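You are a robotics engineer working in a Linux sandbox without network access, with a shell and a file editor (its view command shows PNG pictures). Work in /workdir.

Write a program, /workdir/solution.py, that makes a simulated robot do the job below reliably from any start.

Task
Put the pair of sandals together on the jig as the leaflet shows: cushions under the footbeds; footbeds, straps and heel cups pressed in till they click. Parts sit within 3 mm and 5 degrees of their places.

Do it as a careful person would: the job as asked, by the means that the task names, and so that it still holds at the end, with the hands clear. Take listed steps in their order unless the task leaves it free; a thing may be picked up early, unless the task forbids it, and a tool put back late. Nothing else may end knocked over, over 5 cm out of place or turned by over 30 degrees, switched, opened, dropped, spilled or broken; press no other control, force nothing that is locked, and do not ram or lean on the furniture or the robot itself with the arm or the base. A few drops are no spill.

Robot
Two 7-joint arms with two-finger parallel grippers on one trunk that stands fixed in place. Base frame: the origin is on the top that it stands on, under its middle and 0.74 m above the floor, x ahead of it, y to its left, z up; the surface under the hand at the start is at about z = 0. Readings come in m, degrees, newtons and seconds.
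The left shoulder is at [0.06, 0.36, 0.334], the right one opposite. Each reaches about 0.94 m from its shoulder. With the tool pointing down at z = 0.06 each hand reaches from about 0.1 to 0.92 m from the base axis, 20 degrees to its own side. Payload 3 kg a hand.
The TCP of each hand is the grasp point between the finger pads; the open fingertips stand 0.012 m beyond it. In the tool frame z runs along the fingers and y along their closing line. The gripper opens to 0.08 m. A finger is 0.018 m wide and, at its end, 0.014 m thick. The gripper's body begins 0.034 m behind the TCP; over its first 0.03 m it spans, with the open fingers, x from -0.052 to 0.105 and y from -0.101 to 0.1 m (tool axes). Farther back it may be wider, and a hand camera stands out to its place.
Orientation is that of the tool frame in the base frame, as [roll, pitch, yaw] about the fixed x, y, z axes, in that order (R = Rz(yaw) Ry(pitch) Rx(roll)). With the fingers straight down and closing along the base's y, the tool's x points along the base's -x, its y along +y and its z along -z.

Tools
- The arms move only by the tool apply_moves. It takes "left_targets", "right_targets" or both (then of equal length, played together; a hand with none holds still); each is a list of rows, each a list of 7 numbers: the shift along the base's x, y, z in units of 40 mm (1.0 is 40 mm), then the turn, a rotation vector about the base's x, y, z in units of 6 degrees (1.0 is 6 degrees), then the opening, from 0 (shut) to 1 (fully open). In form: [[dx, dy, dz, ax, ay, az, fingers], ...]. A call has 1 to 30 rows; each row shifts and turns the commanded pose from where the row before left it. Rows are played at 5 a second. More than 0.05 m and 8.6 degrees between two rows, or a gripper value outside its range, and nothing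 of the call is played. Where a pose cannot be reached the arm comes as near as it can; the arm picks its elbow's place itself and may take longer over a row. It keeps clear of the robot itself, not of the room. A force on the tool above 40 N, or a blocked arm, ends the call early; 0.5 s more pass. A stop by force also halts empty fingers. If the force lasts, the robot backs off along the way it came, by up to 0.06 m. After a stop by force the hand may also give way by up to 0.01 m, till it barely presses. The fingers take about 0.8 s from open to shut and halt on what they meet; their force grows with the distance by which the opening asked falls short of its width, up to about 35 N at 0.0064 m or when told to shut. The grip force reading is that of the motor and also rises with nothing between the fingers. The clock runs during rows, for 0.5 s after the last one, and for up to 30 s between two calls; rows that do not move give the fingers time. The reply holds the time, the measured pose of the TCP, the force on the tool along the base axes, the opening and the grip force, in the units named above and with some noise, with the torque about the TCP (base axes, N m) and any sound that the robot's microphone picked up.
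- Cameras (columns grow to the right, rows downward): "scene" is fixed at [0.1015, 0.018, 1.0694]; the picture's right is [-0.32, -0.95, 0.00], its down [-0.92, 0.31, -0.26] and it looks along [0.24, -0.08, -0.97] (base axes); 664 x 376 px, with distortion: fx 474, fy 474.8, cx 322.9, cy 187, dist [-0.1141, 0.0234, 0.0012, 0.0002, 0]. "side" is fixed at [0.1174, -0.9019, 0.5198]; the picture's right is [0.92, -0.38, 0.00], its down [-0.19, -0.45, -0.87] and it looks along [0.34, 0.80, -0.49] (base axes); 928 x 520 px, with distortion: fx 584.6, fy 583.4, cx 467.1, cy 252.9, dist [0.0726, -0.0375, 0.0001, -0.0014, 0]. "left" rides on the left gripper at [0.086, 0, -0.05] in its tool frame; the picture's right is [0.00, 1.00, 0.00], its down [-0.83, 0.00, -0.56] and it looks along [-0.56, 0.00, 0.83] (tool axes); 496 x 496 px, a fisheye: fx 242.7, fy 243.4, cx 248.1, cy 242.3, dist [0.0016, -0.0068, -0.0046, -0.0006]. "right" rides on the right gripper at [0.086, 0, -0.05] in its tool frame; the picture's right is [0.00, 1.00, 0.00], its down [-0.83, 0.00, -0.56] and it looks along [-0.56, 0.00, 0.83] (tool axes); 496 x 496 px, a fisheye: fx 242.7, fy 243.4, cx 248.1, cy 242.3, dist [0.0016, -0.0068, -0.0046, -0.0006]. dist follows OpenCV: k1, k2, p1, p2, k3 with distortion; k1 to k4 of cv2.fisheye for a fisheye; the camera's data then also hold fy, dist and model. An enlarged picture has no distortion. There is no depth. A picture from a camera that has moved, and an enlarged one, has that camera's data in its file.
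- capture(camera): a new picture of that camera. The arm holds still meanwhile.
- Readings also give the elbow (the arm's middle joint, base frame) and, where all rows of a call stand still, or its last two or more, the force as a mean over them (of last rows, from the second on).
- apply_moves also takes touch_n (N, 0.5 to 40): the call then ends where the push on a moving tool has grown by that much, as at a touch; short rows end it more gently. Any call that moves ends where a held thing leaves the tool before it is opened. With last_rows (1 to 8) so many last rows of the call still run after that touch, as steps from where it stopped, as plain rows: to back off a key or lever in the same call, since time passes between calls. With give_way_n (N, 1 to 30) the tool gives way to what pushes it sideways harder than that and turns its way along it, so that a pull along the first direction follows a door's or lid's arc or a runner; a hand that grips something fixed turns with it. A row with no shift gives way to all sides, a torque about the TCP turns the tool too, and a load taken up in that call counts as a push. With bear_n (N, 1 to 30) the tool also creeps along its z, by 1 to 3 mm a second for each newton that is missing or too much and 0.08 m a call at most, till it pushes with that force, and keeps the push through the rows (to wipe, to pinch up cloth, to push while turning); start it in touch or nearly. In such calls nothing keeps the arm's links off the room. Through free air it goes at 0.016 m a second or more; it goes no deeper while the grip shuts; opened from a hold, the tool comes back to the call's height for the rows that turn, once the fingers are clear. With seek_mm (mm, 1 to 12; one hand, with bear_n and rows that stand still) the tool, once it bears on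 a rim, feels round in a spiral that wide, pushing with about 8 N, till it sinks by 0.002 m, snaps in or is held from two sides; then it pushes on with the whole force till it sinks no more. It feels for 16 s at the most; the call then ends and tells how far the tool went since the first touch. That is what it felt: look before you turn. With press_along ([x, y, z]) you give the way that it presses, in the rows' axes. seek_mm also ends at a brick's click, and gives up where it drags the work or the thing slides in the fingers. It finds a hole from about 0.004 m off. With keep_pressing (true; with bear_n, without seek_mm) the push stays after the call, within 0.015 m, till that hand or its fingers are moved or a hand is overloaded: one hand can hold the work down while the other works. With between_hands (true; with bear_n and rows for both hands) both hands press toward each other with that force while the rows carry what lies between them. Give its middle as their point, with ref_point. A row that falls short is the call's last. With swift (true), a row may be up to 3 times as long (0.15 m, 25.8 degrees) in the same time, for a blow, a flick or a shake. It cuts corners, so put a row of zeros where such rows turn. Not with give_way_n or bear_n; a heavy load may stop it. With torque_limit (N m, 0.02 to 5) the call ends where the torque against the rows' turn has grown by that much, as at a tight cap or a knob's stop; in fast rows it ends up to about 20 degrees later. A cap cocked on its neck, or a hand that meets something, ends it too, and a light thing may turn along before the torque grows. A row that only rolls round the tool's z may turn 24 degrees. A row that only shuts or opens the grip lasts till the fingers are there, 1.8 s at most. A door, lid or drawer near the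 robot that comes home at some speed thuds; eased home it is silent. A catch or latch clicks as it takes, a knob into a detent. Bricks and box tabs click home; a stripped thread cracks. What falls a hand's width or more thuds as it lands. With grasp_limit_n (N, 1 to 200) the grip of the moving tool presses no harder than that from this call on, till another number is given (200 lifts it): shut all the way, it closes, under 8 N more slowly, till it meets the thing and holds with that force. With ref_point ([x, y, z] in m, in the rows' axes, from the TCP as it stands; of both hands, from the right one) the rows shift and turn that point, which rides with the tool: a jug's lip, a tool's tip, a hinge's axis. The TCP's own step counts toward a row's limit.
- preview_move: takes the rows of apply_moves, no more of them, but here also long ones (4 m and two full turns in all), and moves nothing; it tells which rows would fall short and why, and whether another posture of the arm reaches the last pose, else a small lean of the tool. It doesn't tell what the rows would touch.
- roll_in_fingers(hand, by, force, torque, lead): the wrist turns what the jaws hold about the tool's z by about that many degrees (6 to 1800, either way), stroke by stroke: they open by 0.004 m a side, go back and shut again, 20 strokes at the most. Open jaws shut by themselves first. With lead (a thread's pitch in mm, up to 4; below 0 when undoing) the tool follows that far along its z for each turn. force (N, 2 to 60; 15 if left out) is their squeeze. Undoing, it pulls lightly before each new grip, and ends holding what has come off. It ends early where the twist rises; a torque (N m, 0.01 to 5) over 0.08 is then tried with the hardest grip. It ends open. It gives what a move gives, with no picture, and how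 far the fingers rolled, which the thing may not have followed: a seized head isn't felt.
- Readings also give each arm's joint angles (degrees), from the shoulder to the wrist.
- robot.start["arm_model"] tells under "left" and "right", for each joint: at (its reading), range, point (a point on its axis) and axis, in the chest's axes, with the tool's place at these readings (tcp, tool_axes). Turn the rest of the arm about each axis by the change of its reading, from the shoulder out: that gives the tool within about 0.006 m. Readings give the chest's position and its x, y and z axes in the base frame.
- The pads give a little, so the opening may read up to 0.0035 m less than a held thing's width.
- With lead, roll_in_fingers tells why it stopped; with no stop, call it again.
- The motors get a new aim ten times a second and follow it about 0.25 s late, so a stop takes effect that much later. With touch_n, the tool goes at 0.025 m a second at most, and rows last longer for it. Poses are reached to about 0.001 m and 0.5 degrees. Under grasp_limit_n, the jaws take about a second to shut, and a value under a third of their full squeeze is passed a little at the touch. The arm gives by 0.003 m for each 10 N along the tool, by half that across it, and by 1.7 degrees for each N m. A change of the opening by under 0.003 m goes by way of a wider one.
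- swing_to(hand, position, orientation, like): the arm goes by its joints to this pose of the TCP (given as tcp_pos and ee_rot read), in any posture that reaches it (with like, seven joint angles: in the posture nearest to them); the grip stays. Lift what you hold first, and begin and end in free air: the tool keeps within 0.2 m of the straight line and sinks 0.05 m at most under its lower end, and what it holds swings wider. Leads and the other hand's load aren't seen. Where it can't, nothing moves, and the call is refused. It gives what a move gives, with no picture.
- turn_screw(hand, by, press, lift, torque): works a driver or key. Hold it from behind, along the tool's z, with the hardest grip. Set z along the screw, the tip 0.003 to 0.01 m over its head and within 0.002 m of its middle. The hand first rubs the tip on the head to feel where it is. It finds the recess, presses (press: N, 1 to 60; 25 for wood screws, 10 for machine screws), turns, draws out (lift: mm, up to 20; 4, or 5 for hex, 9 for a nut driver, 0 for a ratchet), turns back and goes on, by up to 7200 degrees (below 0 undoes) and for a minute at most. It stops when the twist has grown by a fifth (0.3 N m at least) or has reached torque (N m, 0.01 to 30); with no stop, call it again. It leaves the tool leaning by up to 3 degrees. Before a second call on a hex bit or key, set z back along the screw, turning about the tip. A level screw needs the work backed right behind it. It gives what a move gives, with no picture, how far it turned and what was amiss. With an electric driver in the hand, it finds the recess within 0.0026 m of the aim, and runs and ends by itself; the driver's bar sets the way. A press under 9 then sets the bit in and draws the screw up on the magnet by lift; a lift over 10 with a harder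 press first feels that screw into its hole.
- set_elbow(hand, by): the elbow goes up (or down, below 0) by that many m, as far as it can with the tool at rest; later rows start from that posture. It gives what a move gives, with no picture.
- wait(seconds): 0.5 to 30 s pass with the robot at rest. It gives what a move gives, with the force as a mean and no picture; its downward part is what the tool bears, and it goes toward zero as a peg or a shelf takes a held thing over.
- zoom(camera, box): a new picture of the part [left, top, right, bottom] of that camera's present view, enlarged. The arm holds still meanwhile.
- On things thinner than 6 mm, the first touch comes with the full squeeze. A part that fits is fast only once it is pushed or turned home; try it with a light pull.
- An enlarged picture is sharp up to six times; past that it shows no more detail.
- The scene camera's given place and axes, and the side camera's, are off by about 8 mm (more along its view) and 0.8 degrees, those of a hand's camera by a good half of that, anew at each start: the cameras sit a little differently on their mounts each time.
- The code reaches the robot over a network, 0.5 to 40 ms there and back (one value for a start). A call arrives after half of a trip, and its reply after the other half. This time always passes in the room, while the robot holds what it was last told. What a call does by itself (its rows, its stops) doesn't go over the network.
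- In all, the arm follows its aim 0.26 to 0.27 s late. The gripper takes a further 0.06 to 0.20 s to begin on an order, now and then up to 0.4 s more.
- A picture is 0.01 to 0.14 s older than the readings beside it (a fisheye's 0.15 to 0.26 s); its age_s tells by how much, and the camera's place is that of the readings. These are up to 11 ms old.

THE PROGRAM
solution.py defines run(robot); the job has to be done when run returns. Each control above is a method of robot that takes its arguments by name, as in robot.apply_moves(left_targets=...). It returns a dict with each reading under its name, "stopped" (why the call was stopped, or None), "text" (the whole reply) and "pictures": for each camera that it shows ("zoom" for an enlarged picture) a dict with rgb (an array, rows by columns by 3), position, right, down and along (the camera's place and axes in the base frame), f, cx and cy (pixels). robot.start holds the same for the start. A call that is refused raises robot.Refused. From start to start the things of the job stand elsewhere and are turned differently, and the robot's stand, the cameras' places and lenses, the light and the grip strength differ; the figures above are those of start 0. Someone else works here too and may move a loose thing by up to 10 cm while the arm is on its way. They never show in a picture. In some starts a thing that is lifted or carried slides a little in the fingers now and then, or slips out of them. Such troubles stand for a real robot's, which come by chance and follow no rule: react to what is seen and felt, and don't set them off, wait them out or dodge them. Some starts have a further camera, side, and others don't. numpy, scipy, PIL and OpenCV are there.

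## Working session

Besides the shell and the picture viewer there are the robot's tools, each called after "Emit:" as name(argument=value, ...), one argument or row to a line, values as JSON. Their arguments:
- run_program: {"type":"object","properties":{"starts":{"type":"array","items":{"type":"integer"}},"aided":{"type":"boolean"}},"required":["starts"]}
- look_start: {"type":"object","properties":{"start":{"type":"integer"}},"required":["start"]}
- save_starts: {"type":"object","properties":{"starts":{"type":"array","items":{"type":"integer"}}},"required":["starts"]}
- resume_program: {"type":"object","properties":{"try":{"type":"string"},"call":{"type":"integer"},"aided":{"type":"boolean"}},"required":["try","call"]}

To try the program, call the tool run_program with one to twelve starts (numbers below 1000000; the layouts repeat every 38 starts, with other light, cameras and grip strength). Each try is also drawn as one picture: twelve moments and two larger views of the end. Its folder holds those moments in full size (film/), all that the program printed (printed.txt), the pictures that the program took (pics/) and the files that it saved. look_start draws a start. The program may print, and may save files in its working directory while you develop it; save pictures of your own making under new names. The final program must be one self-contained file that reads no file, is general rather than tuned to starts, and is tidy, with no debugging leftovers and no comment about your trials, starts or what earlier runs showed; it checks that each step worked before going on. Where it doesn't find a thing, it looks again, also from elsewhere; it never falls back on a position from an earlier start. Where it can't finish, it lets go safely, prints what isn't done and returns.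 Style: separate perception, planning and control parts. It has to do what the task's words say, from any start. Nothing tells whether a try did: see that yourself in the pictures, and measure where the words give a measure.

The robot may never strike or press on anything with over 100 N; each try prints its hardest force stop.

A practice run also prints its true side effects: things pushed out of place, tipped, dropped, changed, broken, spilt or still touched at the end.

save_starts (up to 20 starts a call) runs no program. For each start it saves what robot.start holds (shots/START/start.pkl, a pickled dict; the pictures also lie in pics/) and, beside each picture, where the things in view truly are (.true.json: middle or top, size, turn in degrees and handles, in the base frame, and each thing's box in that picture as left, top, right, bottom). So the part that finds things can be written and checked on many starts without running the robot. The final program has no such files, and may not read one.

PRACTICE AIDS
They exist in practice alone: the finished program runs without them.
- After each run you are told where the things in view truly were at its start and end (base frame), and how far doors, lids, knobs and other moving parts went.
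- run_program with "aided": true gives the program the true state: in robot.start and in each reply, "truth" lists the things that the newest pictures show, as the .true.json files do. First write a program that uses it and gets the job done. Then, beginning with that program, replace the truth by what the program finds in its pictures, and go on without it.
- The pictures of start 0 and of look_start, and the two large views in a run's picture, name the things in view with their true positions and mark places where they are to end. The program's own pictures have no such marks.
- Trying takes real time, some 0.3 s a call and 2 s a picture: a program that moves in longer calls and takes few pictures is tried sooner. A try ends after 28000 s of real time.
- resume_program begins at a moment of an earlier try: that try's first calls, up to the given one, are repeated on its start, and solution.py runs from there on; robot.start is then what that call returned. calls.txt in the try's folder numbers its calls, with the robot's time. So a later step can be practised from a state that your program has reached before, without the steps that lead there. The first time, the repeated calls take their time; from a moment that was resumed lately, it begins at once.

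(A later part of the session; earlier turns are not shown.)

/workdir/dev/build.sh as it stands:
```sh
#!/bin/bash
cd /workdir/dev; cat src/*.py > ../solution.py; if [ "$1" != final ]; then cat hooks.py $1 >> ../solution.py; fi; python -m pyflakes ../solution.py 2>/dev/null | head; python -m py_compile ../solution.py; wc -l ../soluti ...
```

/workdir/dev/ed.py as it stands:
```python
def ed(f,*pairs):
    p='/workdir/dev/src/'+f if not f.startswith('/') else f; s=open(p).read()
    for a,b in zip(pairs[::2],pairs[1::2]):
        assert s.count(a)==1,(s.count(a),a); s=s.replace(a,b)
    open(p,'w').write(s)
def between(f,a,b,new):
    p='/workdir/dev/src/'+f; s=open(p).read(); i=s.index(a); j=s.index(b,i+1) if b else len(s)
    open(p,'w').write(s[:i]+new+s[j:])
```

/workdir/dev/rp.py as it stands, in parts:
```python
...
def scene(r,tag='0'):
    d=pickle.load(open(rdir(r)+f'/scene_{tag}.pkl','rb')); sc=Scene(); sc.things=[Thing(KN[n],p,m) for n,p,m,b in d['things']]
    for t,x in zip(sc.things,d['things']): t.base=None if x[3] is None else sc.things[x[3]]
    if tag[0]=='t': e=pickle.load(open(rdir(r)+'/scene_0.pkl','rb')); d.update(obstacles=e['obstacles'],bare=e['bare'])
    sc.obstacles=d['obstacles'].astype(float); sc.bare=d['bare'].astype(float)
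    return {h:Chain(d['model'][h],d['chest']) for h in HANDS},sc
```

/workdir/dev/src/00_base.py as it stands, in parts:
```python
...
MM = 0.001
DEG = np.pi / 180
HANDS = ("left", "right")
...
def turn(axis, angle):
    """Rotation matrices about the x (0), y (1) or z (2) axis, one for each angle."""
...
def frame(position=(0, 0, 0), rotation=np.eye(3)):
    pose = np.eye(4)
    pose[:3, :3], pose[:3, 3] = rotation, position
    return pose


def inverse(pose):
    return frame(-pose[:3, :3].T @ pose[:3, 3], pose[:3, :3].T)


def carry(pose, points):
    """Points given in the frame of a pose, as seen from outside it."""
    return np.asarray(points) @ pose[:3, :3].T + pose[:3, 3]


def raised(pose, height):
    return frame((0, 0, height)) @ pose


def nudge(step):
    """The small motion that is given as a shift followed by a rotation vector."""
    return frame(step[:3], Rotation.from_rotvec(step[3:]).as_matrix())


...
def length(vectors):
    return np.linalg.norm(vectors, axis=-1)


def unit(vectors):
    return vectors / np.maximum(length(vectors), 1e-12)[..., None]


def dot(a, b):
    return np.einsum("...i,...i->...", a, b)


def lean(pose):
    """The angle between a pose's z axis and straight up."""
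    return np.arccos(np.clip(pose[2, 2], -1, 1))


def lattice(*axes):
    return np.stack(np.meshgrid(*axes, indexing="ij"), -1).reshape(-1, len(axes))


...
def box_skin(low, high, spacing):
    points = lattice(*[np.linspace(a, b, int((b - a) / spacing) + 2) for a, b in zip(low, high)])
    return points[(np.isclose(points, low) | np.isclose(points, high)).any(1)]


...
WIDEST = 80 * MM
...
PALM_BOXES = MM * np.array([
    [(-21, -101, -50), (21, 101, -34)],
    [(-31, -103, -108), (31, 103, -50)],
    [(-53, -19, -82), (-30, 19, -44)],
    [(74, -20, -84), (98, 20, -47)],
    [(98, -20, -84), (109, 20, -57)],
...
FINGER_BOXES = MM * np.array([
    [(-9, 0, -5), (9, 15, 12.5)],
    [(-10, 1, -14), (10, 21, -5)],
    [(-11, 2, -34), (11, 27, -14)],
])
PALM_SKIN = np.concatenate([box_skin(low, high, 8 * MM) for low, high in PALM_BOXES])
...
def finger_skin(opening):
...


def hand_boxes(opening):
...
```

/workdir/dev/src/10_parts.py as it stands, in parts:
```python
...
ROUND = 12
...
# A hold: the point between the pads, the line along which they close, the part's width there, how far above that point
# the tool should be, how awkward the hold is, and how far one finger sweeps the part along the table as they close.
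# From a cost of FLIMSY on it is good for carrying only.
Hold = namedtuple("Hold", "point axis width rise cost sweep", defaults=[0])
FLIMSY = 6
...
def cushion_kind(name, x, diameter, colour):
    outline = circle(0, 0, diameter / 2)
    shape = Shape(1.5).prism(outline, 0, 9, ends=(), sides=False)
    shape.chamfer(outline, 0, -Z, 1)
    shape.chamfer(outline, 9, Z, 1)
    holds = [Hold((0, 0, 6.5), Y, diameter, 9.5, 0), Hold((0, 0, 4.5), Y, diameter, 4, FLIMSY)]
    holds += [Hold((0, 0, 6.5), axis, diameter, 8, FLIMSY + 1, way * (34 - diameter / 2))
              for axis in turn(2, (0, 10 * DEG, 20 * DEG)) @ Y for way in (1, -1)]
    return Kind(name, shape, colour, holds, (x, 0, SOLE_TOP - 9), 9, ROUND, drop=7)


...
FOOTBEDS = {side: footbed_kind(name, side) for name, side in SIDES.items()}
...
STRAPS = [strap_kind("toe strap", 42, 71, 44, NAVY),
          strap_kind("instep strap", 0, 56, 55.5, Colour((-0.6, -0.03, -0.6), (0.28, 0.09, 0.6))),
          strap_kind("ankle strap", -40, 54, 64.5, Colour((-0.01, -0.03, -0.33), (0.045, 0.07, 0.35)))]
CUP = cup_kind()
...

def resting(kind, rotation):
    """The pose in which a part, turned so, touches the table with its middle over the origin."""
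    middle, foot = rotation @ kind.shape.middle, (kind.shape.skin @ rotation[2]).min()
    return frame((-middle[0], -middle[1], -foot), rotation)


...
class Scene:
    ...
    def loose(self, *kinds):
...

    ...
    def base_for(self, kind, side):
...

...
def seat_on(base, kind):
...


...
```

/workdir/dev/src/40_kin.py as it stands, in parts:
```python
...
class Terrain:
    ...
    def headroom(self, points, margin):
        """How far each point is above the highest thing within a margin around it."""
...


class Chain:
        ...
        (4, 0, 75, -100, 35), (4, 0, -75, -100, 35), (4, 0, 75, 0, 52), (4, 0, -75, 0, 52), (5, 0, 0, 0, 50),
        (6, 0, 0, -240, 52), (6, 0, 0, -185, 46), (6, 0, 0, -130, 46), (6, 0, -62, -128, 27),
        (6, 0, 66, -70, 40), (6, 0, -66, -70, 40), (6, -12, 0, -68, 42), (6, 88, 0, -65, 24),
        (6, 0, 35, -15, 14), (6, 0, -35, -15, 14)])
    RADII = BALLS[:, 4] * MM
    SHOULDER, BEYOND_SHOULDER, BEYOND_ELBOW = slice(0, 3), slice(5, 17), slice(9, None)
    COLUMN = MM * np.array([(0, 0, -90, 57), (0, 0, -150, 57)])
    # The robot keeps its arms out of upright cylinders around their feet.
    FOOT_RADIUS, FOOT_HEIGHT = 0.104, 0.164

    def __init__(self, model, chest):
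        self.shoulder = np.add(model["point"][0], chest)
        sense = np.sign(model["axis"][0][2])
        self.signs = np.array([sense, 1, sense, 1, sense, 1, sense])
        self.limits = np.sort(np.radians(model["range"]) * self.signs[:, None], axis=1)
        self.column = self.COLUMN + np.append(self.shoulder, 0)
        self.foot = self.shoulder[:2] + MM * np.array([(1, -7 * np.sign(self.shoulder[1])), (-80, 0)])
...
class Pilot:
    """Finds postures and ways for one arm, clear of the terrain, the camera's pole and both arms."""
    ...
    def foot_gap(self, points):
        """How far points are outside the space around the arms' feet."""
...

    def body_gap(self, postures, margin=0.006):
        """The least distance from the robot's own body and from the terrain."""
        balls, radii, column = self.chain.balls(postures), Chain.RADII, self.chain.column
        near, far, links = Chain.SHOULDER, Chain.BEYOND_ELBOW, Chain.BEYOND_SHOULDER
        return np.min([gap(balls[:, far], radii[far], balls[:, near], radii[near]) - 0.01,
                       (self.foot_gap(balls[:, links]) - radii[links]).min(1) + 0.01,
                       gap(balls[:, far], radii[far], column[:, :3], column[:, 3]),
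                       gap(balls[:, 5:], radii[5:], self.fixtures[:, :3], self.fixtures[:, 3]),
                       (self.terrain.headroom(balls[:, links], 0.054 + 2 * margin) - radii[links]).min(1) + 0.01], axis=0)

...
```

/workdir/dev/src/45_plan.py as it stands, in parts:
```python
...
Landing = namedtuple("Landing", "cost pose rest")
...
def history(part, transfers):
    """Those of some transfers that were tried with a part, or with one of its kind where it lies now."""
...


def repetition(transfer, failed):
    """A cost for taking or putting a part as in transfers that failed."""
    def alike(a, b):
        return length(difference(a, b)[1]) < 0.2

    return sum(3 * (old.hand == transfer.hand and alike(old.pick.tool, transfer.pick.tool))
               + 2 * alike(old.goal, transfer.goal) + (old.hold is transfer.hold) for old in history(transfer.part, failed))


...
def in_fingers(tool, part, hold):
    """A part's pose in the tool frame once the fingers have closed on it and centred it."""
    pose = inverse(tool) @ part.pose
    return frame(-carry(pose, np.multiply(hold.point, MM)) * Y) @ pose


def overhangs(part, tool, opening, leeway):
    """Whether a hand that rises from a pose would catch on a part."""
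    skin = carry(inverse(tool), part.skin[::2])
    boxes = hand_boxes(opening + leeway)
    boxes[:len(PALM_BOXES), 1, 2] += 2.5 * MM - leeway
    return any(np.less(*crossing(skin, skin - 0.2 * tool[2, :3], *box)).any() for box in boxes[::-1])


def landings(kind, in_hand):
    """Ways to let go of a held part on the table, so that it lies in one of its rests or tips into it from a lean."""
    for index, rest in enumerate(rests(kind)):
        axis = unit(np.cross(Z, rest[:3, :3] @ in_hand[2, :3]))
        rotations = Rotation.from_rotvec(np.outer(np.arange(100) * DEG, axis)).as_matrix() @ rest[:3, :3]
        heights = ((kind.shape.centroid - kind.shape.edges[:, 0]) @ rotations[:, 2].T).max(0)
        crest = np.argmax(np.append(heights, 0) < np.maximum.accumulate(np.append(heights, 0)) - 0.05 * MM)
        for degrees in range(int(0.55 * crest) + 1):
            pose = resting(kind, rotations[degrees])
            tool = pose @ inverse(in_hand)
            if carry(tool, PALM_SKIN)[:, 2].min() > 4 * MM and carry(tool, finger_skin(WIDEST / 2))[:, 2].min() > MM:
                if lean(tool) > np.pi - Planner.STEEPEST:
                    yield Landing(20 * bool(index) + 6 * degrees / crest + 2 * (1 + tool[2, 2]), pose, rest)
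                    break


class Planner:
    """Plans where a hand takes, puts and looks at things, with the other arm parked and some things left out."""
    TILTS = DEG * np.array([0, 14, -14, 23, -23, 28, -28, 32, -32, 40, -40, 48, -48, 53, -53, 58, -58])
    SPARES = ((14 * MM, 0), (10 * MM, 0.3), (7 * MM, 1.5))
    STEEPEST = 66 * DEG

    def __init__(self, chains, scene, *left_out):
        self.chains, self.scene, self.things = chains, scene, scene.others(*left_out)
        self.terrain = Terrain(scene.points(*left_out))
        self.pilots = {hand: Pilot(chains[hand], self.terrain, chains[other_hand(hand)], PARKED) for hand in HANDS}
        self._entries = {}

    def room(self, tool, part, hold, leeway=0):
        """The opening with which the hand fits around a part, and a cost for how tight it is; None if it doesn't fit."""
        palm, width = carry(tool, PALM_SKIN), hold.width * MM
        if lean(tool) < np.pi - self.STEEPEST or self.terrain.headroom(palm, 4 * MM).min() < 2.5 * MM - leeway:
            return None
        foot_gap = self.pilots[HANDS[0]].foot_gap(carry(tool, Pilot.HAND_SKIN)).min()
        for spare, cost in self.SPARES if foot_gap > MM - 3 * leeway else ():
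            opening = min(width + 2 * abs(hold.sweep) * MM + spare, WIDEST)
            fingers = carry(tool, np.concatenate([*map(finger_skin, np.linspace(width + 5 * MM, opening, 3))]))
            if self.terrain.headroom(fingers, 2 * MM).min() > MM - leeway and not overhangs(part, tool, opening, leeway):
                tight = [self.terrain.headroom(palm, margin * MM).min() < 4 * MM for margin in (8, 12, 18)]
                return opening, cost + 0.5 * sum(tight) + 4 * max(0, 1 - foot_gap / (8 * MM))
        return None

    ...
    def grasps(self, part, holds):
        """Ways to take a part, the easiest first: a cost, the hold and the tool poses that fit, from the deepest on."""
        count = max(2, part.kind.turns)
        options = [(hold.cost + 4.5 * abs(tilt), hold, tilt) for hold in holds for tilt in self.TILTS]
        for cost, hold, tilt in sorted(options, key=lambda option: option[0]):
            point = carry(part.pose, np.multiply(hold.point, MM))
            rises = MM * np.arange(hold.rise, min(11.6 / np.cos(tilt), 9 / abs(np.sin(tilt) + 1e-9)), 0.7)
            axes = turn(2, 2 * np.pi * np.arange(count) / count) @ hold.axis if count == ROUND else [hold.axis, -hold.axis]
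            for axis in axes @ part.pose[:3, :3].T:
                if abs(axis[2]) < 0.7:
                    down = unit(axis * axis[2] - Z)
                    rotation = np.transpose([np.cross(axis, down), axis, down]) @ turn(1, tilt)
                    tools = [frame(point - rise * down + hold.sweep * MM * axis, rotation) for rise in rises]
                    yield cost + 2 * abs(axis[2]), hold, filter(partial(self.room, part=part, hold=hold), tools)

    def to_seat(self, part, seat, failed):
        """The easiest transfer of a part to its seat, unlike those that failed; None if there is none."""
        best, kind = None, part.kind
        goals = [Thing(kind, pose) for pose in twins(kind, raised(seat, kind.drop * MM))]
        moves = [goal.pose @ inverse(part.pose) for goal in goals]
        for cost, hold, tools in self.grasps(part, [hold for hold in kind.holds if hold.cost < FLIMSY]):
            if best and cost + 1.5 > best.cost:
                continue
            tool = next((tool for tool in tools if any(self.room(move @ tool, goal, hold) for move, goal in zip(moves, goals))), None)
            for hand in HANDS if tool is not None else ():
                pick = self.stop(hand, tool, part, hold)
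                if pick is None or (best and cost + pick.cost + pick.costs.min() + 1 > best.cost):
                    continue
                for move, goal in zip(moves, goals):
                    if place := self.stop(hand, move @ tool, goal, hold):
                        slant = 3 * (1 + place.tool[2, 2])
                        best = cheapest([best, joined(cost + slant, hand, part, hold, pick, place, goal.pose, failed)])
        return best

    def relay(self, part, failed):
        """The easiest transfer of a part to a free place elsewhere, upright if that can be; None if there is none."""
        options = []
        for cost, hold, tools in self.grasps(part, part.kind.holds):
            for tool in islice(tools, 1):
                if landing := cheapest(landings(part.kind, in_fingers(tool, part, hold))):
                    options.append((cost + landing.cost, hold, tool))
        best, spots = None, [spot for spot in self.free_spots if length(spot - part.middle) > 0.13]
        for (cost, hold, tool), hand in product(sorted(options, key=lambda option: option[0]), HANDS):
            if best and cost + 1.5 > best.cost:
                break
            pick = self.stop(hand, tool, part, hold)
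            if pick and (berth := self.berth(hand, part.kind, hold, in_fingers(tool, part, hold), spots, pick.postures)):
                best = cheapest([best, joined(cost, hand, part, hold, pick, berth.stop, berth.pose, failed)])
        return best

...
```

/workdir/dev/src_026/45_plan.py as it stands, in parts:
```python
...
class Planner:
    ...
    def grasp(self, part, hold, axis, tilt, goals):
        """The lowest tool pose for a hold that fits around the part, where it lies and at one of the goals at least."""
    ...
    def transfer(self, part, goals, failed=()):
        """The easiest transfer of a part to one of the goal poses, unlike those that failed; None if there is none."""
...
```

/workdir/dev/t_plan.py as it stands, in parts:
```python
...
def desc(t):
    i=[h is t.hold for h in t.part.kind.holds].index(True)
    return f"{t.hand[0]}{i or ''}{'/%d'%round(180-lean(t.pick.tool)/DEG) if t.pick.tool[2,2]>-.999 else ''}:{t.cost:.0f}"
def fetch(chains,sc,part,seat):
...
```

```bash
cd /workdir/dev; python - <<'E'
from ed import *
ed('10_parts.py','''how awkward the hold is, and how far one finger sweeps the part along the table as they close.
''','''how awkward the hold is, and how much wider the fingers have to open where they come in askew.
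''','rise cost sweep"','rise cost gape"','''    holds += [Hold((0, 0, 6.5), axis, diameter, 8, FLIMSY + 1, way * (34 - diameter / 2))
              for axis in turn(2, (0, 10 * DEG, 20 * DEG)) @ Y for way in (1, -1)]
''','')
ed('40_kin.py','FOOT_RADIUS, FOOT_HEIGHT = 0.104, 0.164','FOOT_RADIUS, FOOT_HEIGHT = 0.1, 0.164')
ed('45_plan.py','(old.hold is transfer.hold)','(old.hold.point is transfer.hold.point)',
'''    """A part's pose in the tool frame once the fingers have closed on it and centred it."""
    pose = inverse(tool) @ part.pose
    return frame(-carry(pose, np.multiply(hold.point, MM)) * Y) @ pose
''','''    """A part's pose in the tool frame once the fingers have closed on it, which centres it and squares it up."""
    pose = inverse(tool) @ part.pose
    point, axis = carry(pose, np.multiply(hold.point, MM)), pose[:3, :3] @ hold.axis
    squaring = unit(np.cross(axis, Y)) * np.arctan(length(np.cross(axis, Y)) / (axis[1] + 1e-12))
    return nudge([*point * (1, 0, 1), *squaring]) @ frame(-point) @ pose
''','width + 2 * abs(hold.sweep) * MM + spare','width + hold.gape * MM + spare',' + hold.sweep * MM * axis, rotation)',', rotation)',
'''            pose = resting(kind, rotations[degrees])
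            tool = pose @ inverse(in_hand)
            if carry(tool, PALM_SKIN)[:, 2].min() > 4 * MM and carry(tool, finger_skin(WIDEST / 2))[:, 2].min() > MM:
                if lean(tool) > np.pi - Planner.STEEPEST:
                    yield Landing(20 * bool(index) + 6 * degrees / crest + 2 * (1 + tool[2, 2]), pose, rest)
                    break
''','''            pose = resting(kind, rotations[degrees])
            tool = pose @ inverse(in_hand)
            fall = max(0, 4 * MM - carry(tool, PALM_SKIN)[:, 2].min(), 1.5 * MM - carry(tool, Pilot.HAND_SKIN)[:, 2].min())
            if fall < (2 if kind.undersides else 5) * MM and lean(tool) > np.pi - Planner.STEEPEST:
                yield Landing(20 * bool(index) + 6 * degrees / crest + 2 * (1 + tool[2, 2]), raised(pose, fall), rest)
                break
''',
'''    def to_seat(self, part, seat, failed):''','''    def awkward_grasps(self, part):
        """Grasps for a part in a tight corner: the fingers come in askew or off centre and shift it as they close."""
        kind, random, found = part.kind, np.random.default_rng(0), []
        corners = np.concatenate([lattice(*box.T) for box in hand_boxes(0)])
        outward = np.repeat([0, 1, -1], 8 * np.array([len(PALM_BOXES), len(FINGER_BOXES), len(FINGER_BOXES)]))
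        for hold in kind.holds:
            rim, is_round = (WIDEST / MM - hold.width) / 2, kind.turns == ROUND
            limits = (58 * DEG, 25 * DEG * (not is_round), min(20 * DEG, 5 / hold.width), rim, 0.33 * hold.width * is_round, 1)
            tilt, skew, roll, sweep, ahead, side = (limits * random.uniform(-1, 1, (240000 // len(kind.holds), 6))).T
            rise, gape = random.uniform(hold.rise, 14, len(tilt)), 2 * np.abs(sweep) + 18 * np.abs(skew) + 22 * np.abs(roll)
            axes = turn(2, np.pi * side) @ hold.axis if is_round else np.outer(np.sign(side), hold.axis)
            axis = axes @ part.pose[:3, :3].T
            down = unit(axis * axis[:, 2:] - Z)
            level = np.stack([np.cross(axis, down), axis, down], -1) @ turn(2, skew) @ turn(0, roll)
            places = carry(part.pose, np.multiply(hold.point, MM)) + MM * dot(level, np.c_[ahead, sweep, -rise][:, None])
            rotations = level @ turn(1, tilt)
            costs = hold.cost + np.abs(np.c_[tilt, skew, roll, sweep, ahead, rise]) @ (2, 5, 8, 0.1, 0.5, 0.3)
            left = np.flatnonzero((gape < 2 * rim - 8) & (np.abs(axis[:, 2]) < 0.7)
                                  & (rise * np.cos(tilt) - ahead * np.sin(tilt) < 11.6 + 0.25 * np.abs(ahead))
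                                  & (np.abs(rise * np.sin(tilt) + ahead * np.cos(tilt)) < 9))
            for corner, way in zip(corners, outward):
                points = places[left] + dot(rotations[left], corner + way * MM * Y * (hold.width + gape[left, None, None] + 7) / 2)
                room = self.terrain.headroom(points, 2 * MM) - MM if way else self.terrain.headroom(points, 4 * MM) - 2.5 * MM
                left = left[(room > 0) & (self.foot_gap(points) > MM)]
            found += [(costs[i], hold._replace(axis=axes[i], gape=gape[i]), frame(places[i], rotations[i]))
                      for i in random.permutation(left)[:4000 // len(kind.holds)]]
        rated = [(cost + room[1], hold, [tool]) for cost, hold, tool in found if (room := self.room(tool, part, hold))]
        return sorted(rated, key=lambda grasp: grasp[0])[:150]

    def to_seat(self, part, seat, failed):''',
'''        options = []
        for cost, hold, tools in self.grasps(part, part.kind.holds):
''','''        return (self.relay_by(self.grasps(part, part.kind.holds), part, failed) if len(history(part, failed)) % 4 < 3 else None
                ) or self.relay_by(self.awkward_grasps(part), part, failed)

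    def relay_by(self, grasps, part, failed):
        options = []
        for cost, hold, tools in grasps:
''','self.pilots[HANDS[0]].foot_gap(','self.foot_gap(','''        self._entries = {}
''','''        self.foot_gap, self._entries = self.pilots[HANDS[0]].foot_gap, {}
''')
ed('/workdir/dev/t_plan.py','[h is t.hold for','[h.point is t.hold.point and h.width==t.hold.width for',"{i or ''}{","{i or ''}{'~%d'%t.hold.gape if t.hold.gape else ''}{")
E
(timeout 550 python t_plan.py 027_start30 027_start8 027_start29 027_start19 > /tmp/a.txt 2>&1 &  timeout 550 python t_plan.py 15 17 21 25 32 34 > /tmp/b.txt 2>&1; wait); cat /tmp/a.txt /tmp/b.txt
```

```text
027_start30 r:1 l:3 [r~19/20:15>0.22,0.18 L0/0 T20]r:1 l:2 NONE[heel cushion [ 0.175 -0.365]] l/23:5 r:2 l:3 l:2 r:2 l:3 l:3 r:2 l:3 l:3 r:3 13
027_start8 r:1 l:1 [l~28/28:14>0.18,-0.19 L0/0 T28]l/14:3 r:2 [l~42/31:18>0.16,-0.13 L0/0 T31]l:2 l:3 r:1 l:1 l/23:5 r:3 r:3 r:2 r:3 l:4 l:2 l1:5 8
027_start29 l:1 l:1 r:1 l:1 l/23:5 l:3 r:1 l:2 l:3 r:1 [l2~53/30:15>0.22,0.20 L0/0 T27]r:1 r/14:5 l:3 l:3 l:2 r:2 21
027_start19 l:1 r/14:3 l:3 l:2 r/23:6 r/14:3 l:2 r/14:4 r2:14 r:2 l2:6 [r8~16/16:12>0.34,-0.69 L0/0 T1]r/14:3 l/14:6 r/14:6 [l/14:3>0.38,-0.09 L0/0 T14]l:5 r1/48:11 19
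15 r:1 l:1 r/14:3 l:1 [r~40/53:21>0.58,-0.39 L0/0 T53]r:1 r:1 r:2 l/14:4 l:1 r/14:3 l:1 r:2 r:3 l:3 l:3 . 5
17 r:1 l:1 r:2 r/23:4 l:2 [l~29/33:26>0.22,-0.17 L0/0 T33]l:1 r1:3 l:1 l:1 r:1 l:2 r:3 l:1 r:3 r:5 . 6
21 l:1 r/23:3 l:1 r:2 [r~40/24:23>0.20,0.09 L0/0 T24]l/14:4 r:2 l1:4 r/23:4 r/14:11 r/40:6 l:2 r/14:4 l:2 r:10 l:3 . 12
25 l:1 r/40:6 l:1 [r~4/30:12>0.42,-0.60 L0/0 T30]r:2 NONE[heel cushion [ 0.033 -0.47 ]] r/14:3 l:2 r/28:5 [r16/23:11>0.32,0.08 L0/0 T23]l:2 r2/40:11 l2/23:11 r/23:5 l:3 l:5 l1:6 . 23
32 r:1 l:1 r/32:8 r:3 l:2 [l~19/28:11>0.46,-0.35 L0/0 T28]r:1 r:1 l1:3 l:1 l:3 l:1 r/14:5 l:1 l:3 r:2 . 6
34 r:1 l:1 [r~36/25:14>0.26,-0.21 L0/0 T25]l:2 r:3 l:2 l:1 r:2 l1/48:14 l:2 r:2 l:2 l:2 l:1 l:3 r/14:4 . 9
```

```bash
cd /workdir/dev; python - <<'E'
from ed import *
between('45_plan.py','    def awkward_grasps','    def to_seat','''    def awkward_grasps(self, part):
        """Grasps for a part in a tight corner, found by varying its holds at random till the hand has room."""
        random, found = np.random.default_rng(0), []
        for hold in part.kind.holds:
            shares, least = random.uniform(-1, 1, (1200 // len(part.kind.holds), 7)), np.inf
            for spread in np.geomspace(0.5, 0.02, 100):
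                trials = np.clip(shares + random.normal(0, spread, shares.shape) * (random.random(shares.shape) < 0.5), -1, 1)
                rating = self.rate_askew(*askew(part, hold, trials))
                shares, least = np.where((rating < least)[:, None], trials, shares), np.minimum(rating, least)
            for cost, off_pad, axis, opening, tool in zip(*askew(part, hold, shares)):
                varied = hold._replace(axis=axis, gape=opening / MM - hold.width)
                if not off_pad and (room := self.room(tool, part, varied)):
                    found.append((cost + room[1] + 3 * (1 + tool[2, 2]), varied, [tool]))
        return sorted(found, key=lambda grasp: grasp[0])[:200]

    def rate_askew(self, costs, off_pad, _, openings, tools):
        """A cost for each of many grasps, made up mostly of by how much the hand lacks room."""
        finger = self.FINGER_CORNERS + Y * (openings[:, None, None] + 8 * MM) / 2
        for points, margin in ((self.PALM_CORNERS, 6 * MM), (np.hstack([finger, finger * (1, -1, 1)]), 2 * MM)):
            points = points @ tools[:, :3, :3].transpose(0, 2, 1) + tools[:, None, :3, 3]
            gaps = np.array([self.terrain.headroom(points, margin) - 0.55 * margin, self.foot_gap(points) - 1.5 * MM]) / MM
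            costs = costs + (4 * (-gaps.min(2)).clip(0) + 0.3 * (4 - gaps.min(2)).clip(0)).sum(0) + (gaps < 0).sum((0, 2))
        return costs + 10 * off_pad

''')
ed('45_plan.py','''    STEEPEST = 66 * DEG
''','''    STEEPEST = 66 * DEG
    PALM_CORNERS, FINGER_CORNERS = (np.concatenate([box_skin(*box, 0.045) for box in boxes])
                                    for boxes in (PALM_BOXES, FINGER_BOXES))
''','''def overhangs(''','''def askew(part, hold, shares):
    """Grasps in which the fingers come in askew or off centre, so that they shift the part as they close.

    Each row of shares, from -1 to 1, tells how far a grasp departs from the hold in each way. Gives their costs,
    by how much they miss what the pads can do, their closing lines, the openings that they need and the tool's poses.
    """
    is_round = part.kind.turns == ROUND
    limits = (58 * DEG, 25 * DEG * (not is_round), min(20 * DEG, 5 / hold.width), 35 - hold.width / 2,
              hold.width / 3 * is_round, (14 - hold.rise) / 2, np.pi)
    tilt, skew, roll, sweep, ahead, rise, side = (limits * shares).T
    rise, gape = rise + (14 + hold.rise) / 2, np.abs([sweep, skew, roll]).T @ (2, 18, 22)
    axes = turn(2, side) @ hold.axis if is_round else np.outer(np.where(side > 0, 1, -1), hold.axis)
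    axis = axes @ part.pose[:3, :3].T
    down = unit(axis * axis[:, 2:] - Z)
    level = np.stack([np.cross(axis, down), axis, down], -1) @ turn(2, skew) @ turn(0, roll)
    tools = np.tile(frame(carry(part.pose, np.multiply(hold.point, MM))), (len(shares), 1, 1))
    tools[:, :3, 3] += MM * dot(level, np.c_[ahead, sweep, -rise][:, None])
    tools[:, :3, :3] = level @ turn(1, tilt)
    misses = [rise * np.cos(tilt) - ahead * np.sin(tilt) - 11.6 - 0.25 * np.abs(ahead),
              np.abs(rise * np.sin(tilt) + ahead * np.cos(tilt)) - 9, hold.width + gape - 73, 20 * (np.abs(axis[:, 2]) - 0.7)]
    costs = hold.cost + np.abs([skew, roll, sweep, ahead, rise]).T @ (5, 8, 0.1, 0.5, 0.3)
    return costs, np.clip(misses, 0, None).sum(0), axes, (hold.width + gape) * MM, tools


def overhangs(''')
E
(timeout 550 python t_plan.py 027_start30 027_start8 027_start29 027_start19 > /tmp/a.txt 2>&1 &  timeout 550 python t_plan.py 15 17 21 25 > /tmp/b.txt 2>&1; wait); cat /tmp/a.txt /tmp/b.txt
cat > t_stuck.py <<'E'
from t_plan import *
for r,k,side in (('027_start12',FOOTBEDS[-1],-1),('027_start9',CUP,1),('027_start5',STRAPS[1],1)):
    ch,sc=scene(r,'end'); t=time.time(); print(r,fetch(ch,sc,sc.loose(k)[0],seat_on(sc.base_for(k,side),k)),round(time.time()-t))
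E
timeout 300 python t_stuck.py
```

```text
027_start30 r:1 l:3 [r~3/24:10>0.22,0.18 L0/0 T24]r:1 l:2 [l~41/32:22>0.26,0.14 L0/0 T32]r:2 l/23:5 r:2 l:3 l:2 r:2 l:3 l:3 r:2 l:3 l:3 r:3 17
027_start8 r:1 l:1 [toe strap l/23:5>0.18,-0.19 L0/0 T23]l/48:8 r:2 [l~42/31:20>0.54,0.45 L0/0 T31]l:1 l:3 r:1 l:1 l/14:3 r:3 r:3 r:2 r:3 l:4 l:2 l1:5 17
027_start29 l:1 l:1 r:1 l:1 l/23:5 l:3 r:1 l:2 l:3 r:1 [l2~14/33:14>0.22,0.20 L0/0 T28]r:1 r/14:5 l:3 l:3 l:2 r:2 18
027_start19 l:1 r/14:3 l:3 l:2 r/23:6 r/14:3 l:2 r/14:4 r2:14 r:2 l2:6 [r2~26/6:11>0.34,-0.69 L0/0 T6]r/14:3 l/14:6 r/14:6 [l/14:3>0.38,-0.09 L0/0 T14]l:5 r1/48:11 20
15 r:1 l:1 r/14:3 l:1 [r~4/53:16>0.58,-0.39 L0/0 T53]r:1 r:1 r:2 l/14:4 l:1 r/14:3 l:1 r:2 r:3 l:3 l:3 . 13
17 r:1 l:1 r:2 r/23:4 l:2 [r~0/53:18>0.16,0.21 L0/0 T53]r/14:3 r1:3 l:1 l:1 r:1 l:2 r:3 l:1 r:3 r:5 . 14
21 l:1 r/23:3 l:1 r:2 [r~31/27:23>0.20,0.09 L0/0 T27]l/14:4 r:2 l1:4 r/23:4 r/14:11 r/40:6 l:2 r/14:4 l:2 r:10 l:3 . 16
25 l:1 r/40:6 l:1 [r~0/11:10>0.42,-0.60 L0/0 T11]r:2 [toe strap r2/40:10>0.42,-0.60 L0/0 T40][r~40/53:22>0.32,-0.00 L0/0 T53]l:3 r/14:3 l:2 r/28:5 [r16/23:11>0.32,0.08 L0/0 T23]l:2 r/14:3 l2/23:11 r/23:5 l:3 l:5 l1:6 . 44
027_start12 [r~2/4:6>0.20,0.25 L0/0 T3]r:2 7
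027_start9 [r16~13/53:18>0.41,-0.60 L0/0 T37]r:10 10
027_start5 r2/14:10 0
```

```bash
cd /workdir/dev; grep "=====\|END" ../runs/026_start12/dev.txt | awk '{print $1,$(NF-2),$NF}' | paste -sd'|'; nproc; ./build.sh
```

```text
156.8 193 56|192.3 217 57|223.5 243 59|257.4 282 61|297.1 313 64|361.4 363 72|388.8 387 74|418.5 412 75|452.9 441 76|482.8 467 78|522.4 499 79|554.7 527 80|587.4 556 82|619.7 582 83|648.3 606 84|714.0 672 87|757.4 711 88
2
2275 ../solution.py
```

Emit:
run_program(
  starts=[30,8,15,17,21,25,29,27],
  aided=true,
)

```text
start 30: the program ran to its end; ended at 1103 s after 866 calls; force stops 0; side effects: none; picture: runs/031_start30/film.png
truly, at the start (base frame, m): sandal jig middle [0.285, -0.04, 0.016], turned -90.0 degrees; left sandal sole middle [0.264, 0.133, 0.014], turned -2.0 degrees; heel cushion middle [0.115, 0.015, 0.005], turned 75.0 degrees; ball cushion middle [0.472, 0.21, 0.005], turned -156.0 degrees; right sandal sole middle [0.273, -0.223, 0.014], turned -179.0 degrees; heel cushion middle [0.175, -0.365, 0.005], turned -60.0 degrees; ball cushion middle [0.067, -0.203, 0.005], turned -5.0 degrees; left footbed middle [0.275, 0.242, 0.004], turned 2.0 degrees; toe strap middle [0.509, 0.294, 0.022], turned 165.0 degrees; instep strap middle [0.432, 0.124, 0.028], turned 2.0 degrees; ankle strap middle [0.457, 0.045, 0.032], turned -7.0 degrees; heel cup middle [0.392, 0.346, 0.026], turned -29.0 degrees; right footbed middle [0.321, -0.315, 0.004], turned 179.0 degrees; toe strap middle [0.535, -0.381, 0.022], turned 100.0 degrees; instep strap middle [0.421, -0.228, 0.028], turned -49.0 degrees; ankle strap middle [0.444, -0.127, 0.032], turned -16.0 degrees
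truly, at the end (base frame, m): sandal jig middle [0.285, -0.04, 0.016], turned -90.0 degrees; left sandal sole middle [0.292, 0.016, 0.035], turned 1.0 degrees; heel cushion middle [0.233, 0.016, 0.036], turned 13.0 degrees; ball cushion middle [0.331, 0.017, 0.036], turned -176.0 degrees; right sandal sole middle [0.293, -0.095, 0.035], turned 0.0 degrees; heel cushion middle [0.235, -0.094, 0.036], turned -3.0 degrees; ball cushion middle [0.333, -0.096, 0.036], turned 142.0 degrees; left footbed middle [0.293, 0.016, 0.045], turned 1.0 degrees; toe strap middle [0.334, 0.017, 0.052], turned -180.0 degrees; instep strap middle [0.292, 0.016, 0.058], turned 1.0 degrees; ankle strap middle [0.252, 0.016, 0.062], turned 1.0 degrees; heel cup middle [0.215, 0.016, 0.056], turned 0.0 degrees; right footbed middle [0.294, -0.095, 0.045], turned 0.0 degrees; toe strap middle [0.335, -0.095, 0.052], turned 179.0 degrees; instep strap middle [0.293, -0.095, 0.058], turned 0.0 degrees; ankle strap middle [0.253, -0.095, 0.062], turned -1.0 degrees
left sole: the left sole slipped out of the fingers
heel cushion: there is no room for the hand
instep strap: the instep strap slipped out of the fingers
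Both sandals are together.

start 8: the program ran to its end; ended at 699 s after 448 calls; force stops 0; side effects: none; picture: runs/031_start8/film.png
truly, at the start (base frame, m): sandal jig middle [0.335, 0.01, 0.016], turned -90.0 degrees; left sandal sole middle [0.349, 0.189, 0.014], turned -1.0 degrees; heel cushion middle [0.645, 0.277, 0.005], turned 52.0 degrees; ball cushion middle [0.358, 0.363, 0.005], turned -87.0 degrees; right sandal sole middle [0.325, -0.168, 0.014], turned 0.0 degrees; heel cushion middle [0.157, -0.288, 0.005], turned -5.0 degrees; ball cushion middle [0.237, -0.305, 0.005], turned 93.0 degrees; left footbed middle [0.326, 0.282, 0.004], turned 0.0 degrees; toe strap middle [0.543, 0.28, 0.022], turned 71.0 degrees; instep strap middle [0.496, -0.115, 0.028], turned 152.0 degrees; ankle strap middle [0.504, 0.133, 0.032], turned -19.0 degrees; heel cup middle [0.462, 0.352, 0.026], turned -22.0 degrees; right footbed middle [0.36, -0.261, 0.004], turned 0.0 degrees; toe strap middle [0.611, -0.322, 0.022], turned -168.0 degrees; instep strap middle [0.415, -0.332, 0.028], turned -75.0 degrees; ankle strap middle [0.51, -0.03, 0.032], turned 9.0 degrees
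truly, at the end (base frame, m): sandal jig middle [0.335, 0.01, 0.016], turned -90.0 degrees; left sandal sole middle [0.343, 0.065, 0.035], turned 0.0 degrees; heel cushion middle [0.285, 0.066, 0.036], turned 113.0 degrees; ball cushion middle [0.383, 0.066, 0.036], turned -28.0 degrees; right sandal sole middle [0.344, -0.045, 0.035], turned 0.0 degrees; heel cushion middle [0.148, -0.307, 0.005], turned 81.0 degrees; ball cushion middle [0.237, -0.305, 0.005], turned 93.0 degrees; left footbed middle [0.326, 0.282, 0.004], turned 0.0 degrees; toe strap middle [0.164, -0.192, 0.022], turned -3.0 degrees; instep strap middle [0.496, -0.115, 0.028], turned 152.0 degrees; ankle strap middle [0.504, 0.133, 0.032], turned -19.0 degrees; heel cup middle [0.462, 0.352, 0.026], turned -22.0 degrees; right footbed middle [0.36, -0.261, 0.004], turned 0.0 degrees; toe strap middle [0.611, -0.322, 0.022], turned -168.0 degrees; instep strap middle [0.415, -0.332, 0.028], turned -75.0 degrees; ankle strap middle [0.51, -0.03, 0.032], turned 9.0 degrees
heel cushion: the heel cushion isn't between the fingers as it should be
heel cushion: there is no way to a pose
heel cushion: there is no way to a pose
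heel cushion: the heel cushion isn't between the fingers as it should be
heel cushion: there is no way to a pose
heel cushion: the heel cushion isn't between the fingers as it should be
Giving up: no heel cushion was found that a hand can take
Not put in: heel cushion of the right sandal, ball cushion of the right sandal, left footbed of the left sandal, right footbed of the right sandal, toe strap of the left sandal, toe strap of the right sandal, instep strap of the left sandal, instep strap of the right sandal, ankle strap of the left sandal, ankle strap of the right sandal, heel cup of the left sandal, heel cup of the right sandal

start 15: the program ran to its end; ended at 817 s after 747 calls; force stops 0; side effects: none; picture: runs/031_start15/film.png
truly, at the start (base frame, m): sandal jig middle [0.335, 0.01, 0.016], turned -90.0 degrees; left sandal sole middle [0.337, 0.187, 0.014], turned 0.0 degrees; heel cushion middle [0.183, 0.247, 0.005], turned 131.0 degrees; ball cushion middle [0.571, 0.297, 0.005], turned -179.0 degrees; right sandal sole middle [0.301, -0.167, 0.014], turned 0.0 degrees; heel cushion middle [0.176, -0.384, 0.005], turned -17.0 degrees; ball cushion middle [0.463, -0.247, 0.005], turned -17.0 degrees; left footbed middle [0.324, 0.296, 0.004], turned 12.0 degrees; toe strap middle [0.485, 0.335, 0.022], turned 37.0 degrees; instep strap middle [0.497, 0.17, 0.028], turned 14.0 degrees; ankle strap middle [0.505, 0.027, 0.032], turned 10.0 degrees; heel cup middle [0.611, 0.395, 0.026], turned -83.0 degrees; right footbed middle [0.232, -0.283, 0.004], turned -4.0 degrees; toe strap middle [0.375, -0.387, 0.022], turned 83.0 degrees; instep strap middle [0.445, -0.345, 0.028], turned -9.0 degrees; ankle strap middle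 [0.486, -0.079, 0.032], turned 0.0 degrees
truly, at the end (base frame, m): sandal jig middle [0.335, 0.01, 0.016], turned -90.0 degrees; left sandal sole middle [0.342, 0.065, 0.035], turned 0.0 degrees; heel cushion middle [0.285, 0.066, 0.036], turned -169.0 degrees; ball cushion middle [0.382, 0.065, 0.036], turned -135.0 degrees; right sandal sole middle [0.342, -0.047, 0.035], turned -1.0 degrees; heel cushion middle [0.285, -0.046, 0.036], turned -82.0 degrees; ball cushion middle [0.382, -0.048, 0.036], turned -32.0 degrees; left footbed middle [0.343, 0.065, 0.045], turned -1.0 degrees; toe strap middle [0.384, 0.065, 0.052], turned 0.0 degrees; instep strap middle [0.342, 0.065, 0.058], turned 0.0 degrees; ankle strap middle [0.302, 0.066, 0.062], turned 0.0 degrees; heel cup middle [0.265, 0.066, 0.056], turned -1.0 degrees; right footbed middle [0.343, -0.047, 0.045], turned 0.0 degrees; toe strap middle [0.384, -0.048, 0.052], turned 179.0 degrees; instep strap middle [0.342, -0.047, 0.058], turned 0.0 degrees; ankle strap middle [0.302, -0.046, 0.062], turned -1.0 degrees
Both sandals are together.

start 17: the program ran to its end; ended at 734 s after 699 calls; force stops 0; side effects: none; picture: runs/031_start17/film.png
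truly, at the start (base frame, m): sandal jig middle [0.335, 0.01, 0.016], turned -90.0 degrees; left sandal sole middle [0.367, 0.183, 0.014], turned 2.0 degrees; heel cushion middle [0.185, 0.134, 0.005], turned -171.0 degrees; ball cushion middle [0.178, 0.269, 0.005], turned -53.0 degrees; right sandal sole middle [0.325, -0.168, 0.014], turned 0.0 degrees; heel cushion middle [0.291, -0.342, 0.005], turned -7.0 degrees; ball cushion middle [0.103, -0.244, 0.005], turned -75.0 degrees; left footbed middle [0.325, 0.282, 0.004], turned 0.0 degrees; toe strap middle [0.536, 0.394, 0.022], turned 56.0 degrees; instep strap middle [0.557, 0.282, 0.028], turned 128.0 degrees; ankle strap middle [0.484, 0.078, 0.032], turned -9.0 degrees; heel cup middle [0.272, 0.357, 0.026], turned 178.0 degrees; right footbed middle [0.326, -0.273, 0.004], turned 0.0 degrees; toe strap middle [0.531, -0.351, 0.022], turned 104.0 degrees; instep strap middle [0.479, -0.18, 0.028], turned -74.0 degrees; ankle strap middle [0.507, -0.115, 0.032], turned -9.0 degrees
truly, at the end (base frame, m): sandal jig middle [0.335, 0.01, 0.016], turned -90.0 degrees; left sandal sole middle [0.342, 0.066, 0.035], turned -1.0 degrees; heel cushion middle [0.284, 0.067, 0.036], turned 129.0 degrees; ball cushion middle [0.383, 0.066, 0.036], turned -97.0 degrees; right sandal sole middle [0.344, -0.045, 0.035], turned 0.0 degrees; heel cushion middle [0.285, -0.045, 0.036], turned -6.0 degrees; ball cushion middle [0.384, -0.045, 0.036], turned -137.0 degrees; left footbed middle [0.343, 0.065, 0.045], turned -1.0 degrees; toe strap middle [0.384, 0.065, 0.052], turned -1.0 degrees; instep strap middle [0.342, 0.066, 0.058], turned 179.0 degrees; ankle strap middle [0.302, 0.066, 0.062], turned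 -1.0 degrees; heel cup middle [0.265, 0.066, 0.056], turned -1.0 degrees; right footbed middle [0.344, -0.045, 0.045], turned 0.0 degrees; toe strap middle [0.386, -0.045, 0.052], turned 179.0 degrees; instep strap middle [0.344, -0.045, 0.058], turned 1.0 degrees; ankle strap middle [0.304, -0.045, 0.062], turned 0.0 degrees
ball cushion: as it sits in the fingers it can't be put in
Both sandals are together.

start 21: the program ran to its end; ended at 1080 s after 917 calls; force stops 0; side effects: none; picture: runs/031_start21/film.png
truly, at the start (base frame, m): sandal jig middle [0.335, -0.29, 0.016], turned -90.0 degrees; left sandal sole middle [0.325, -0.112, 0.014], turned 0.0 degrees; heel cushion middle [0.451, 0.093, 0.005], turned -170.0 degrees; ball cushion middle [0.216, 0.115, 0.005], turned -9.0 degrees; right sandal sole middle [0.399, -0.466, 0.014], turned 3.0 degrees; heel cushion middle [0.135, -0.451, 0.005], turned 121.0 degrees; ball cushion middle [0.308, -0.662, 0.005], turned -159.0 degrees; left footbed middle [0.351, -0.011, 0.004], turned -1.0 degrees; toe strap middle [0.062, -0.137, 0.022], turned -83.0 degrees; instep strap middle [0.336, 0.066, 0.028], turned 136.0 degrees; ankle strap middle [0.488, -0.255, 0.032], turned -3.0 degrees; heel cup middle [0.486, 0.027, 0.026], turned -174.0 degrees; right footbed middle [0.345, -0.572, 0.004], turned 1.0 degrees; toe strap middle [0.091, -0.539, 0.022], turned 87.0 degrees; instep strap middle [0.525, -0.597, 0.028], turned 105.0 degrees; ankle strap middle [0.497, -0.375, 0.032], turned 0.0 degrees
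truly, at the end (base frame, m): sandal jig middle [0.335, -0.29, 0.016], turned -90.0 degrees; left sandal sole middle [0.342, -0.234, 0.035], turned 0.0 degrees; heel cushion middle [0.285, -0.234, 0.036], turned -173.0 degrees; right sandal sole middle [0.343, -0.347, 0.035], turned 0.0 degrees; heel cushion middle [0.285, -0.347, 0.036], turned -140.0 degrees; ball cushion middle [0.382, -0.347, 0.036], turned -100.0 degrees; left footbed middle [0.343, -0.234, 0.045], turned 0.0 degrees; toe strap middle [0.384, -0.233, 0.052], turned 0.0 degrees; instep strap middle [0.342, -0.234, 0.058], turned -180.0 degrees; ankle strap middle [0.302, -0.234, 0.062], turned 1.0 degrees; heel cup middle [0.265, -0.234, 0.056], turned 0.0 degrees; right footbed middle [0.343, -0.347, 0.045], turned -1.0 degrees; toe strap middle [0.385, -0.347, 0.052], turned 0.0 degrees; instep strap middle [0.343, -0.347, 0.058], turned 180.0 degrees; ankle strap middle [0.303, -0.347, 0.062], turned 180.0 degrees; heel cup middle [0.265, -0.347, 0.056], turned 0.0 degrees
heel cushion: the heel cushion slipped out of the fingers
toe strap: it doesn't sit right
Both sandals are together.

start 25: the program ran to its end; ended at 1148 s after 940 calls; force stops 0; side effects: none; picture: runs/031_start25/film.png
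truly, at the start (base frame, m): sandal jig middle [0.285, -0.24, 0.016], turned -90.0 degrees; left sandal sole middle [0.282, -0.063, 0.014], turned -2.0 degrees; heel cushion middle [0.53, 0.117, 0.005], turned -82.0 degrees; ball cushion middle [0.025, -0.097, 0.005], turned 151.0 degrees; right sandal sole middle [0.245, -0.418, 0.014], turned -2.0 degrees; heel cushion middle [0.033, -0.47, 0.005], turned -114.0 degrees; ball cushion middle [0.525, -0.541, 0.005], turned 165.0 degrees; left footbed middle [0.293, 0.075, 0.004], turned -13.0 degrees; toe strap middle [0.07, 0.162, 0.022], turned -179.0 degrees; instep strap middle [0.117, -0.033, 0.028], turned 114.0 degrees; ankle strap middle [0.446, -0.187, 0.032], turned 0.0 degrees; heel cup middle [0.53, 0.042, 0.026], turned -164.0 degrees; right footbed middle [0.28, -0.52, 0.004], turned 4.0 degrees; toe strap middle [0.087, -0.53, 0.022], turned 177.0 degrees; instep strap middle [0.411, -0.395, 0.028], turned -166.0 degrees; ankle strap middle [0.441, -0.275, 0.032], turned -16.0 degrees
truly, at the end (base frame, m): sandal jig middle [0.285, -0.24, 0.016], turned -90.0 degrees; left sandal sole middle [0.294, -0.184, 0.035], turned 0.0 degrees; heel cushion middle [0.236, -0.185, 0.036], turned 157.0 degrees; ball cushion middle [0.334, -0.184, 0.036], turned -28.0 degrees; right sandal sole middle [0.295, -0.296, 0.035], turned 0.0 degrees; heel cushion middle [0.237, -0.296, 0.036], turned 4.0 degrees; ball cushion middle [0.335, -0.297, 0.036], turned -89.0 degrees; left footbed middle [0.294, -0.184, 0.045], turned 0.0 degrees; toe strap middle [0.336, -0.184, 0.052], turned 0.0 degrees; instep strap middle [0.294, -0.184, 0.058], turned -180.0 degrees; ankle strap middle [0.254, -0.184, 0.062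], turned 0.0 degrees; heel cup middle [0.216, -0.184, 0.056], turned 1.0 degrees; right footbed middle [0.295, -0.296, 0.045], turned 0.0 degrees; toe strap middle [0.337, -0.296, 0.052], turned 180.0 degrees; instep strap middle [0.295, -0.296, 0.058], turned 180.0 degrees; ankle strap middle [0.255, -0.296, 0.062], turned 180.0 degrees
heel cushion: there is no way to a pose
heel cushion: as it sits in the fingers it can't be put in
heel cushion: as it sits in the fingers it can't be put in
Both sandals are together.

start 29: the program ran to its end; ended at 904 s after 784 calls; force stops 0; side effects: none; picture: runs/031_start29/film.png
truly, at the start (base frame, m): sandal jig middle [0.335, -0.04, 0.016], turned -90.0 degrees; left sandal sole middle [0.357, 0.134, 0.014], turned -2.0 degrees; heel cushion middle [0.212, 0.123, 0.005], turned 123.0 degrees; ball cushion middle [0.458, 0.293, 0.005], turned -20.0 degrees; right sandal sole middle [0.324, -0.21, 0.014], turned -1.0 degrees; heel cushion middle [0.247, -0.427, 0.005], turned -12.0 degrees; ball cushion middle [0.309, -0.387, 0.005], turned 13.0 degrees; left footbed middle [0.294, 0.239, 0.004], turned -3.0 degrees; toe strap middle [0.5, 0.15, 0.022], turned -12.0 degrees; instep strap middle [0.637, 0.208, 0.028], turned 157.0 degrees; ankle strap middle [0.497, 0.037, 0.032], turned 12.0 degrees; heel cup middle [0.538, 0.314, 0.026], turned -76.0 degrees; right footbed middle [0.316, -0.301, 0.004], turned 2.0 degrees; toe strap middle [0.437, -0.444, 0.022], turned -76.0 degrees; instep strap middle [0.582, -0.325, 0.028], turned 95.0 degrees; ankle strap middle [0.486, -0.075, 0.032], turned -1.0 degrees
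truly, at the end (base frame, m): sandal jig middle [0.335, -0.04, 0.016], turned -90.0 degrees; left sandal sole middle [0.342, 0.017, 0.035], turned 1.0 degrees; heel cushion middle [0.284, 0.017, 0.036], turned 124.0 degrees; ball cushion middle [0.381, 0.018, 0.036], turned -79.0 degrees; right sandal sole middle [0.343, -0.096, 0.035], turned 0.0 degrees; heel cushion middle [0.286, -0.095, 0.036], turned -95.0 degrees; ball cushion middle [0.383, -0.097, 0.036], turned -3.0 degrees; left footbed middle [0.342, 0.017, 0.045], turned 1.0 degrees; toe strap middle [0.384, 0.017, 0.052], turned 1.0 degrees; instep strap middle [0.342, 0.017, 0.058], turned 1.0 degrees; ankle strap middle [0.302, 0.016, 0.062], turned 1.0 degrees; heel cup middle [0.264, 0.016, 0.056], turned 0.0 degrees; right footbed middle [0.344, -0.096, 0.045], turned 0.0 degrees; toe strap middle [0.385, -0.096, 0.052], turned 0.0 degrees; instep strap middle [0.343, -0.096, 0.058], turned 180.0 degrees; ankle strap middle [0.303, -0.096, 0.062], turned 0.0 degrees
toe strap: the hand met something on its way down
toe strap: the toe strap slipped out of the fingers
instep strap: there is no way to a pose
instep strap: there is no way to a pose
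Both sandals are together.

start 27: the program ran to its end; ended at 1990 s after 1075 calls; force stops 0; side effects: none; picture: runs/031_start27/film.png
truly, at the start (base frame, m): sandal jig middle [0.335, 0.01, 0.016], turned -90.0 degrees; left sandal sole middle [0.322, 0.189, 0.014], turned 2.0 degrees; heel cushion middle [0.167, 0.13, 0.005], turned 159.0 degrees; ball cushion middle [0.493, 0.377, 0.005], turned -152.0 degrees; right sandal sole middle [0.336, -0.167, 0.014], turned -4.0 degrees; heel cushion middle [0.398, -0.348, 0.005], turned 101.0 degrees; ball cushion middle [0.191, -0.18, 0.005], turned -24.0 degrees; left footbed middle [0.325, 0.282, 0.004], turned 0.0 degrees; toe strap middle [0.474, 0.264, 0.022], turned -65.0 degrees; instep strap middle [0.569, 0.308, 0.028], turned -43.0 degrees; ankle strap middle [0.457, 0.172, 0.032], turned 19.0 degrees; heel cup middle [0.354, 0.378, 0.026], turned 19.0 degrees; right footbed middle [0.334, -0.264, 0.004], turned -1.0 degrees; toe strap middle [0.489, -0.314, 0.022], turned 0.0 degrees; instep strap middle [0.124, -0.235, 0.008], turned 64.0 degrees; ankle strap middle [0.497, -0.128, 0.032], turned -15.0 degrees
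truly, at the end (base frame, m): sandal jig middle [0.335, 0.01, 0.016], turned -90.0 degrees; left sandal sole middle [0.343, 0.066, 0.035], turned 0.0 degrees; heel cushion middle [0.285, 0.067, 0.036], turned 161.0 degrees; ball cushion middle [0.383, 0.066, 0.036], turned 148.0 degrees; right sandal sole middle [0.342, -0.046, 0.035], turned 0.0 degrees; heel cushion middle [0.285, -0.045, 0.036], turned 161.0 degrees; ball cushion middle [0.382, -0.046, 0.036], turned -7.0 degrees; left footbed middle [0.344, 0.066, 0.045], turned 0.0 degrees; toe strap middle [0.385, 0.066, 0.052], turned 0.0 degrees; instep strap middle [0.343, 0.066, 0.058], turned 0.0 degrees; ankle strap middle [0.303, 0.066, 0.062], turned 0.0 degrees; heel cup middle [0.354, 0.378, 0.026], turned 19.0 degrees; right footbed middle [0.343, -0.046, 0.045], turned 0.0 degrees; toe strap middle [0.384, -0.046, 0.052], turned 0.0 degrees; instep strap middle [0.342, -0.046, 0.058], turned 0.0 degrees; ankle strap middle [0.302, -0.046, 0.062], turned 1.0 degrees
heel cup: the hand met something on its way down
heel cup: the heel cup isn't where it was
heel cup: the heel cup isn't where it was
heel cup: the heel cup isn't where it was
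Giving up: no heel cup was found that a hand can take
Not put in: heel cup of the right sandal
```

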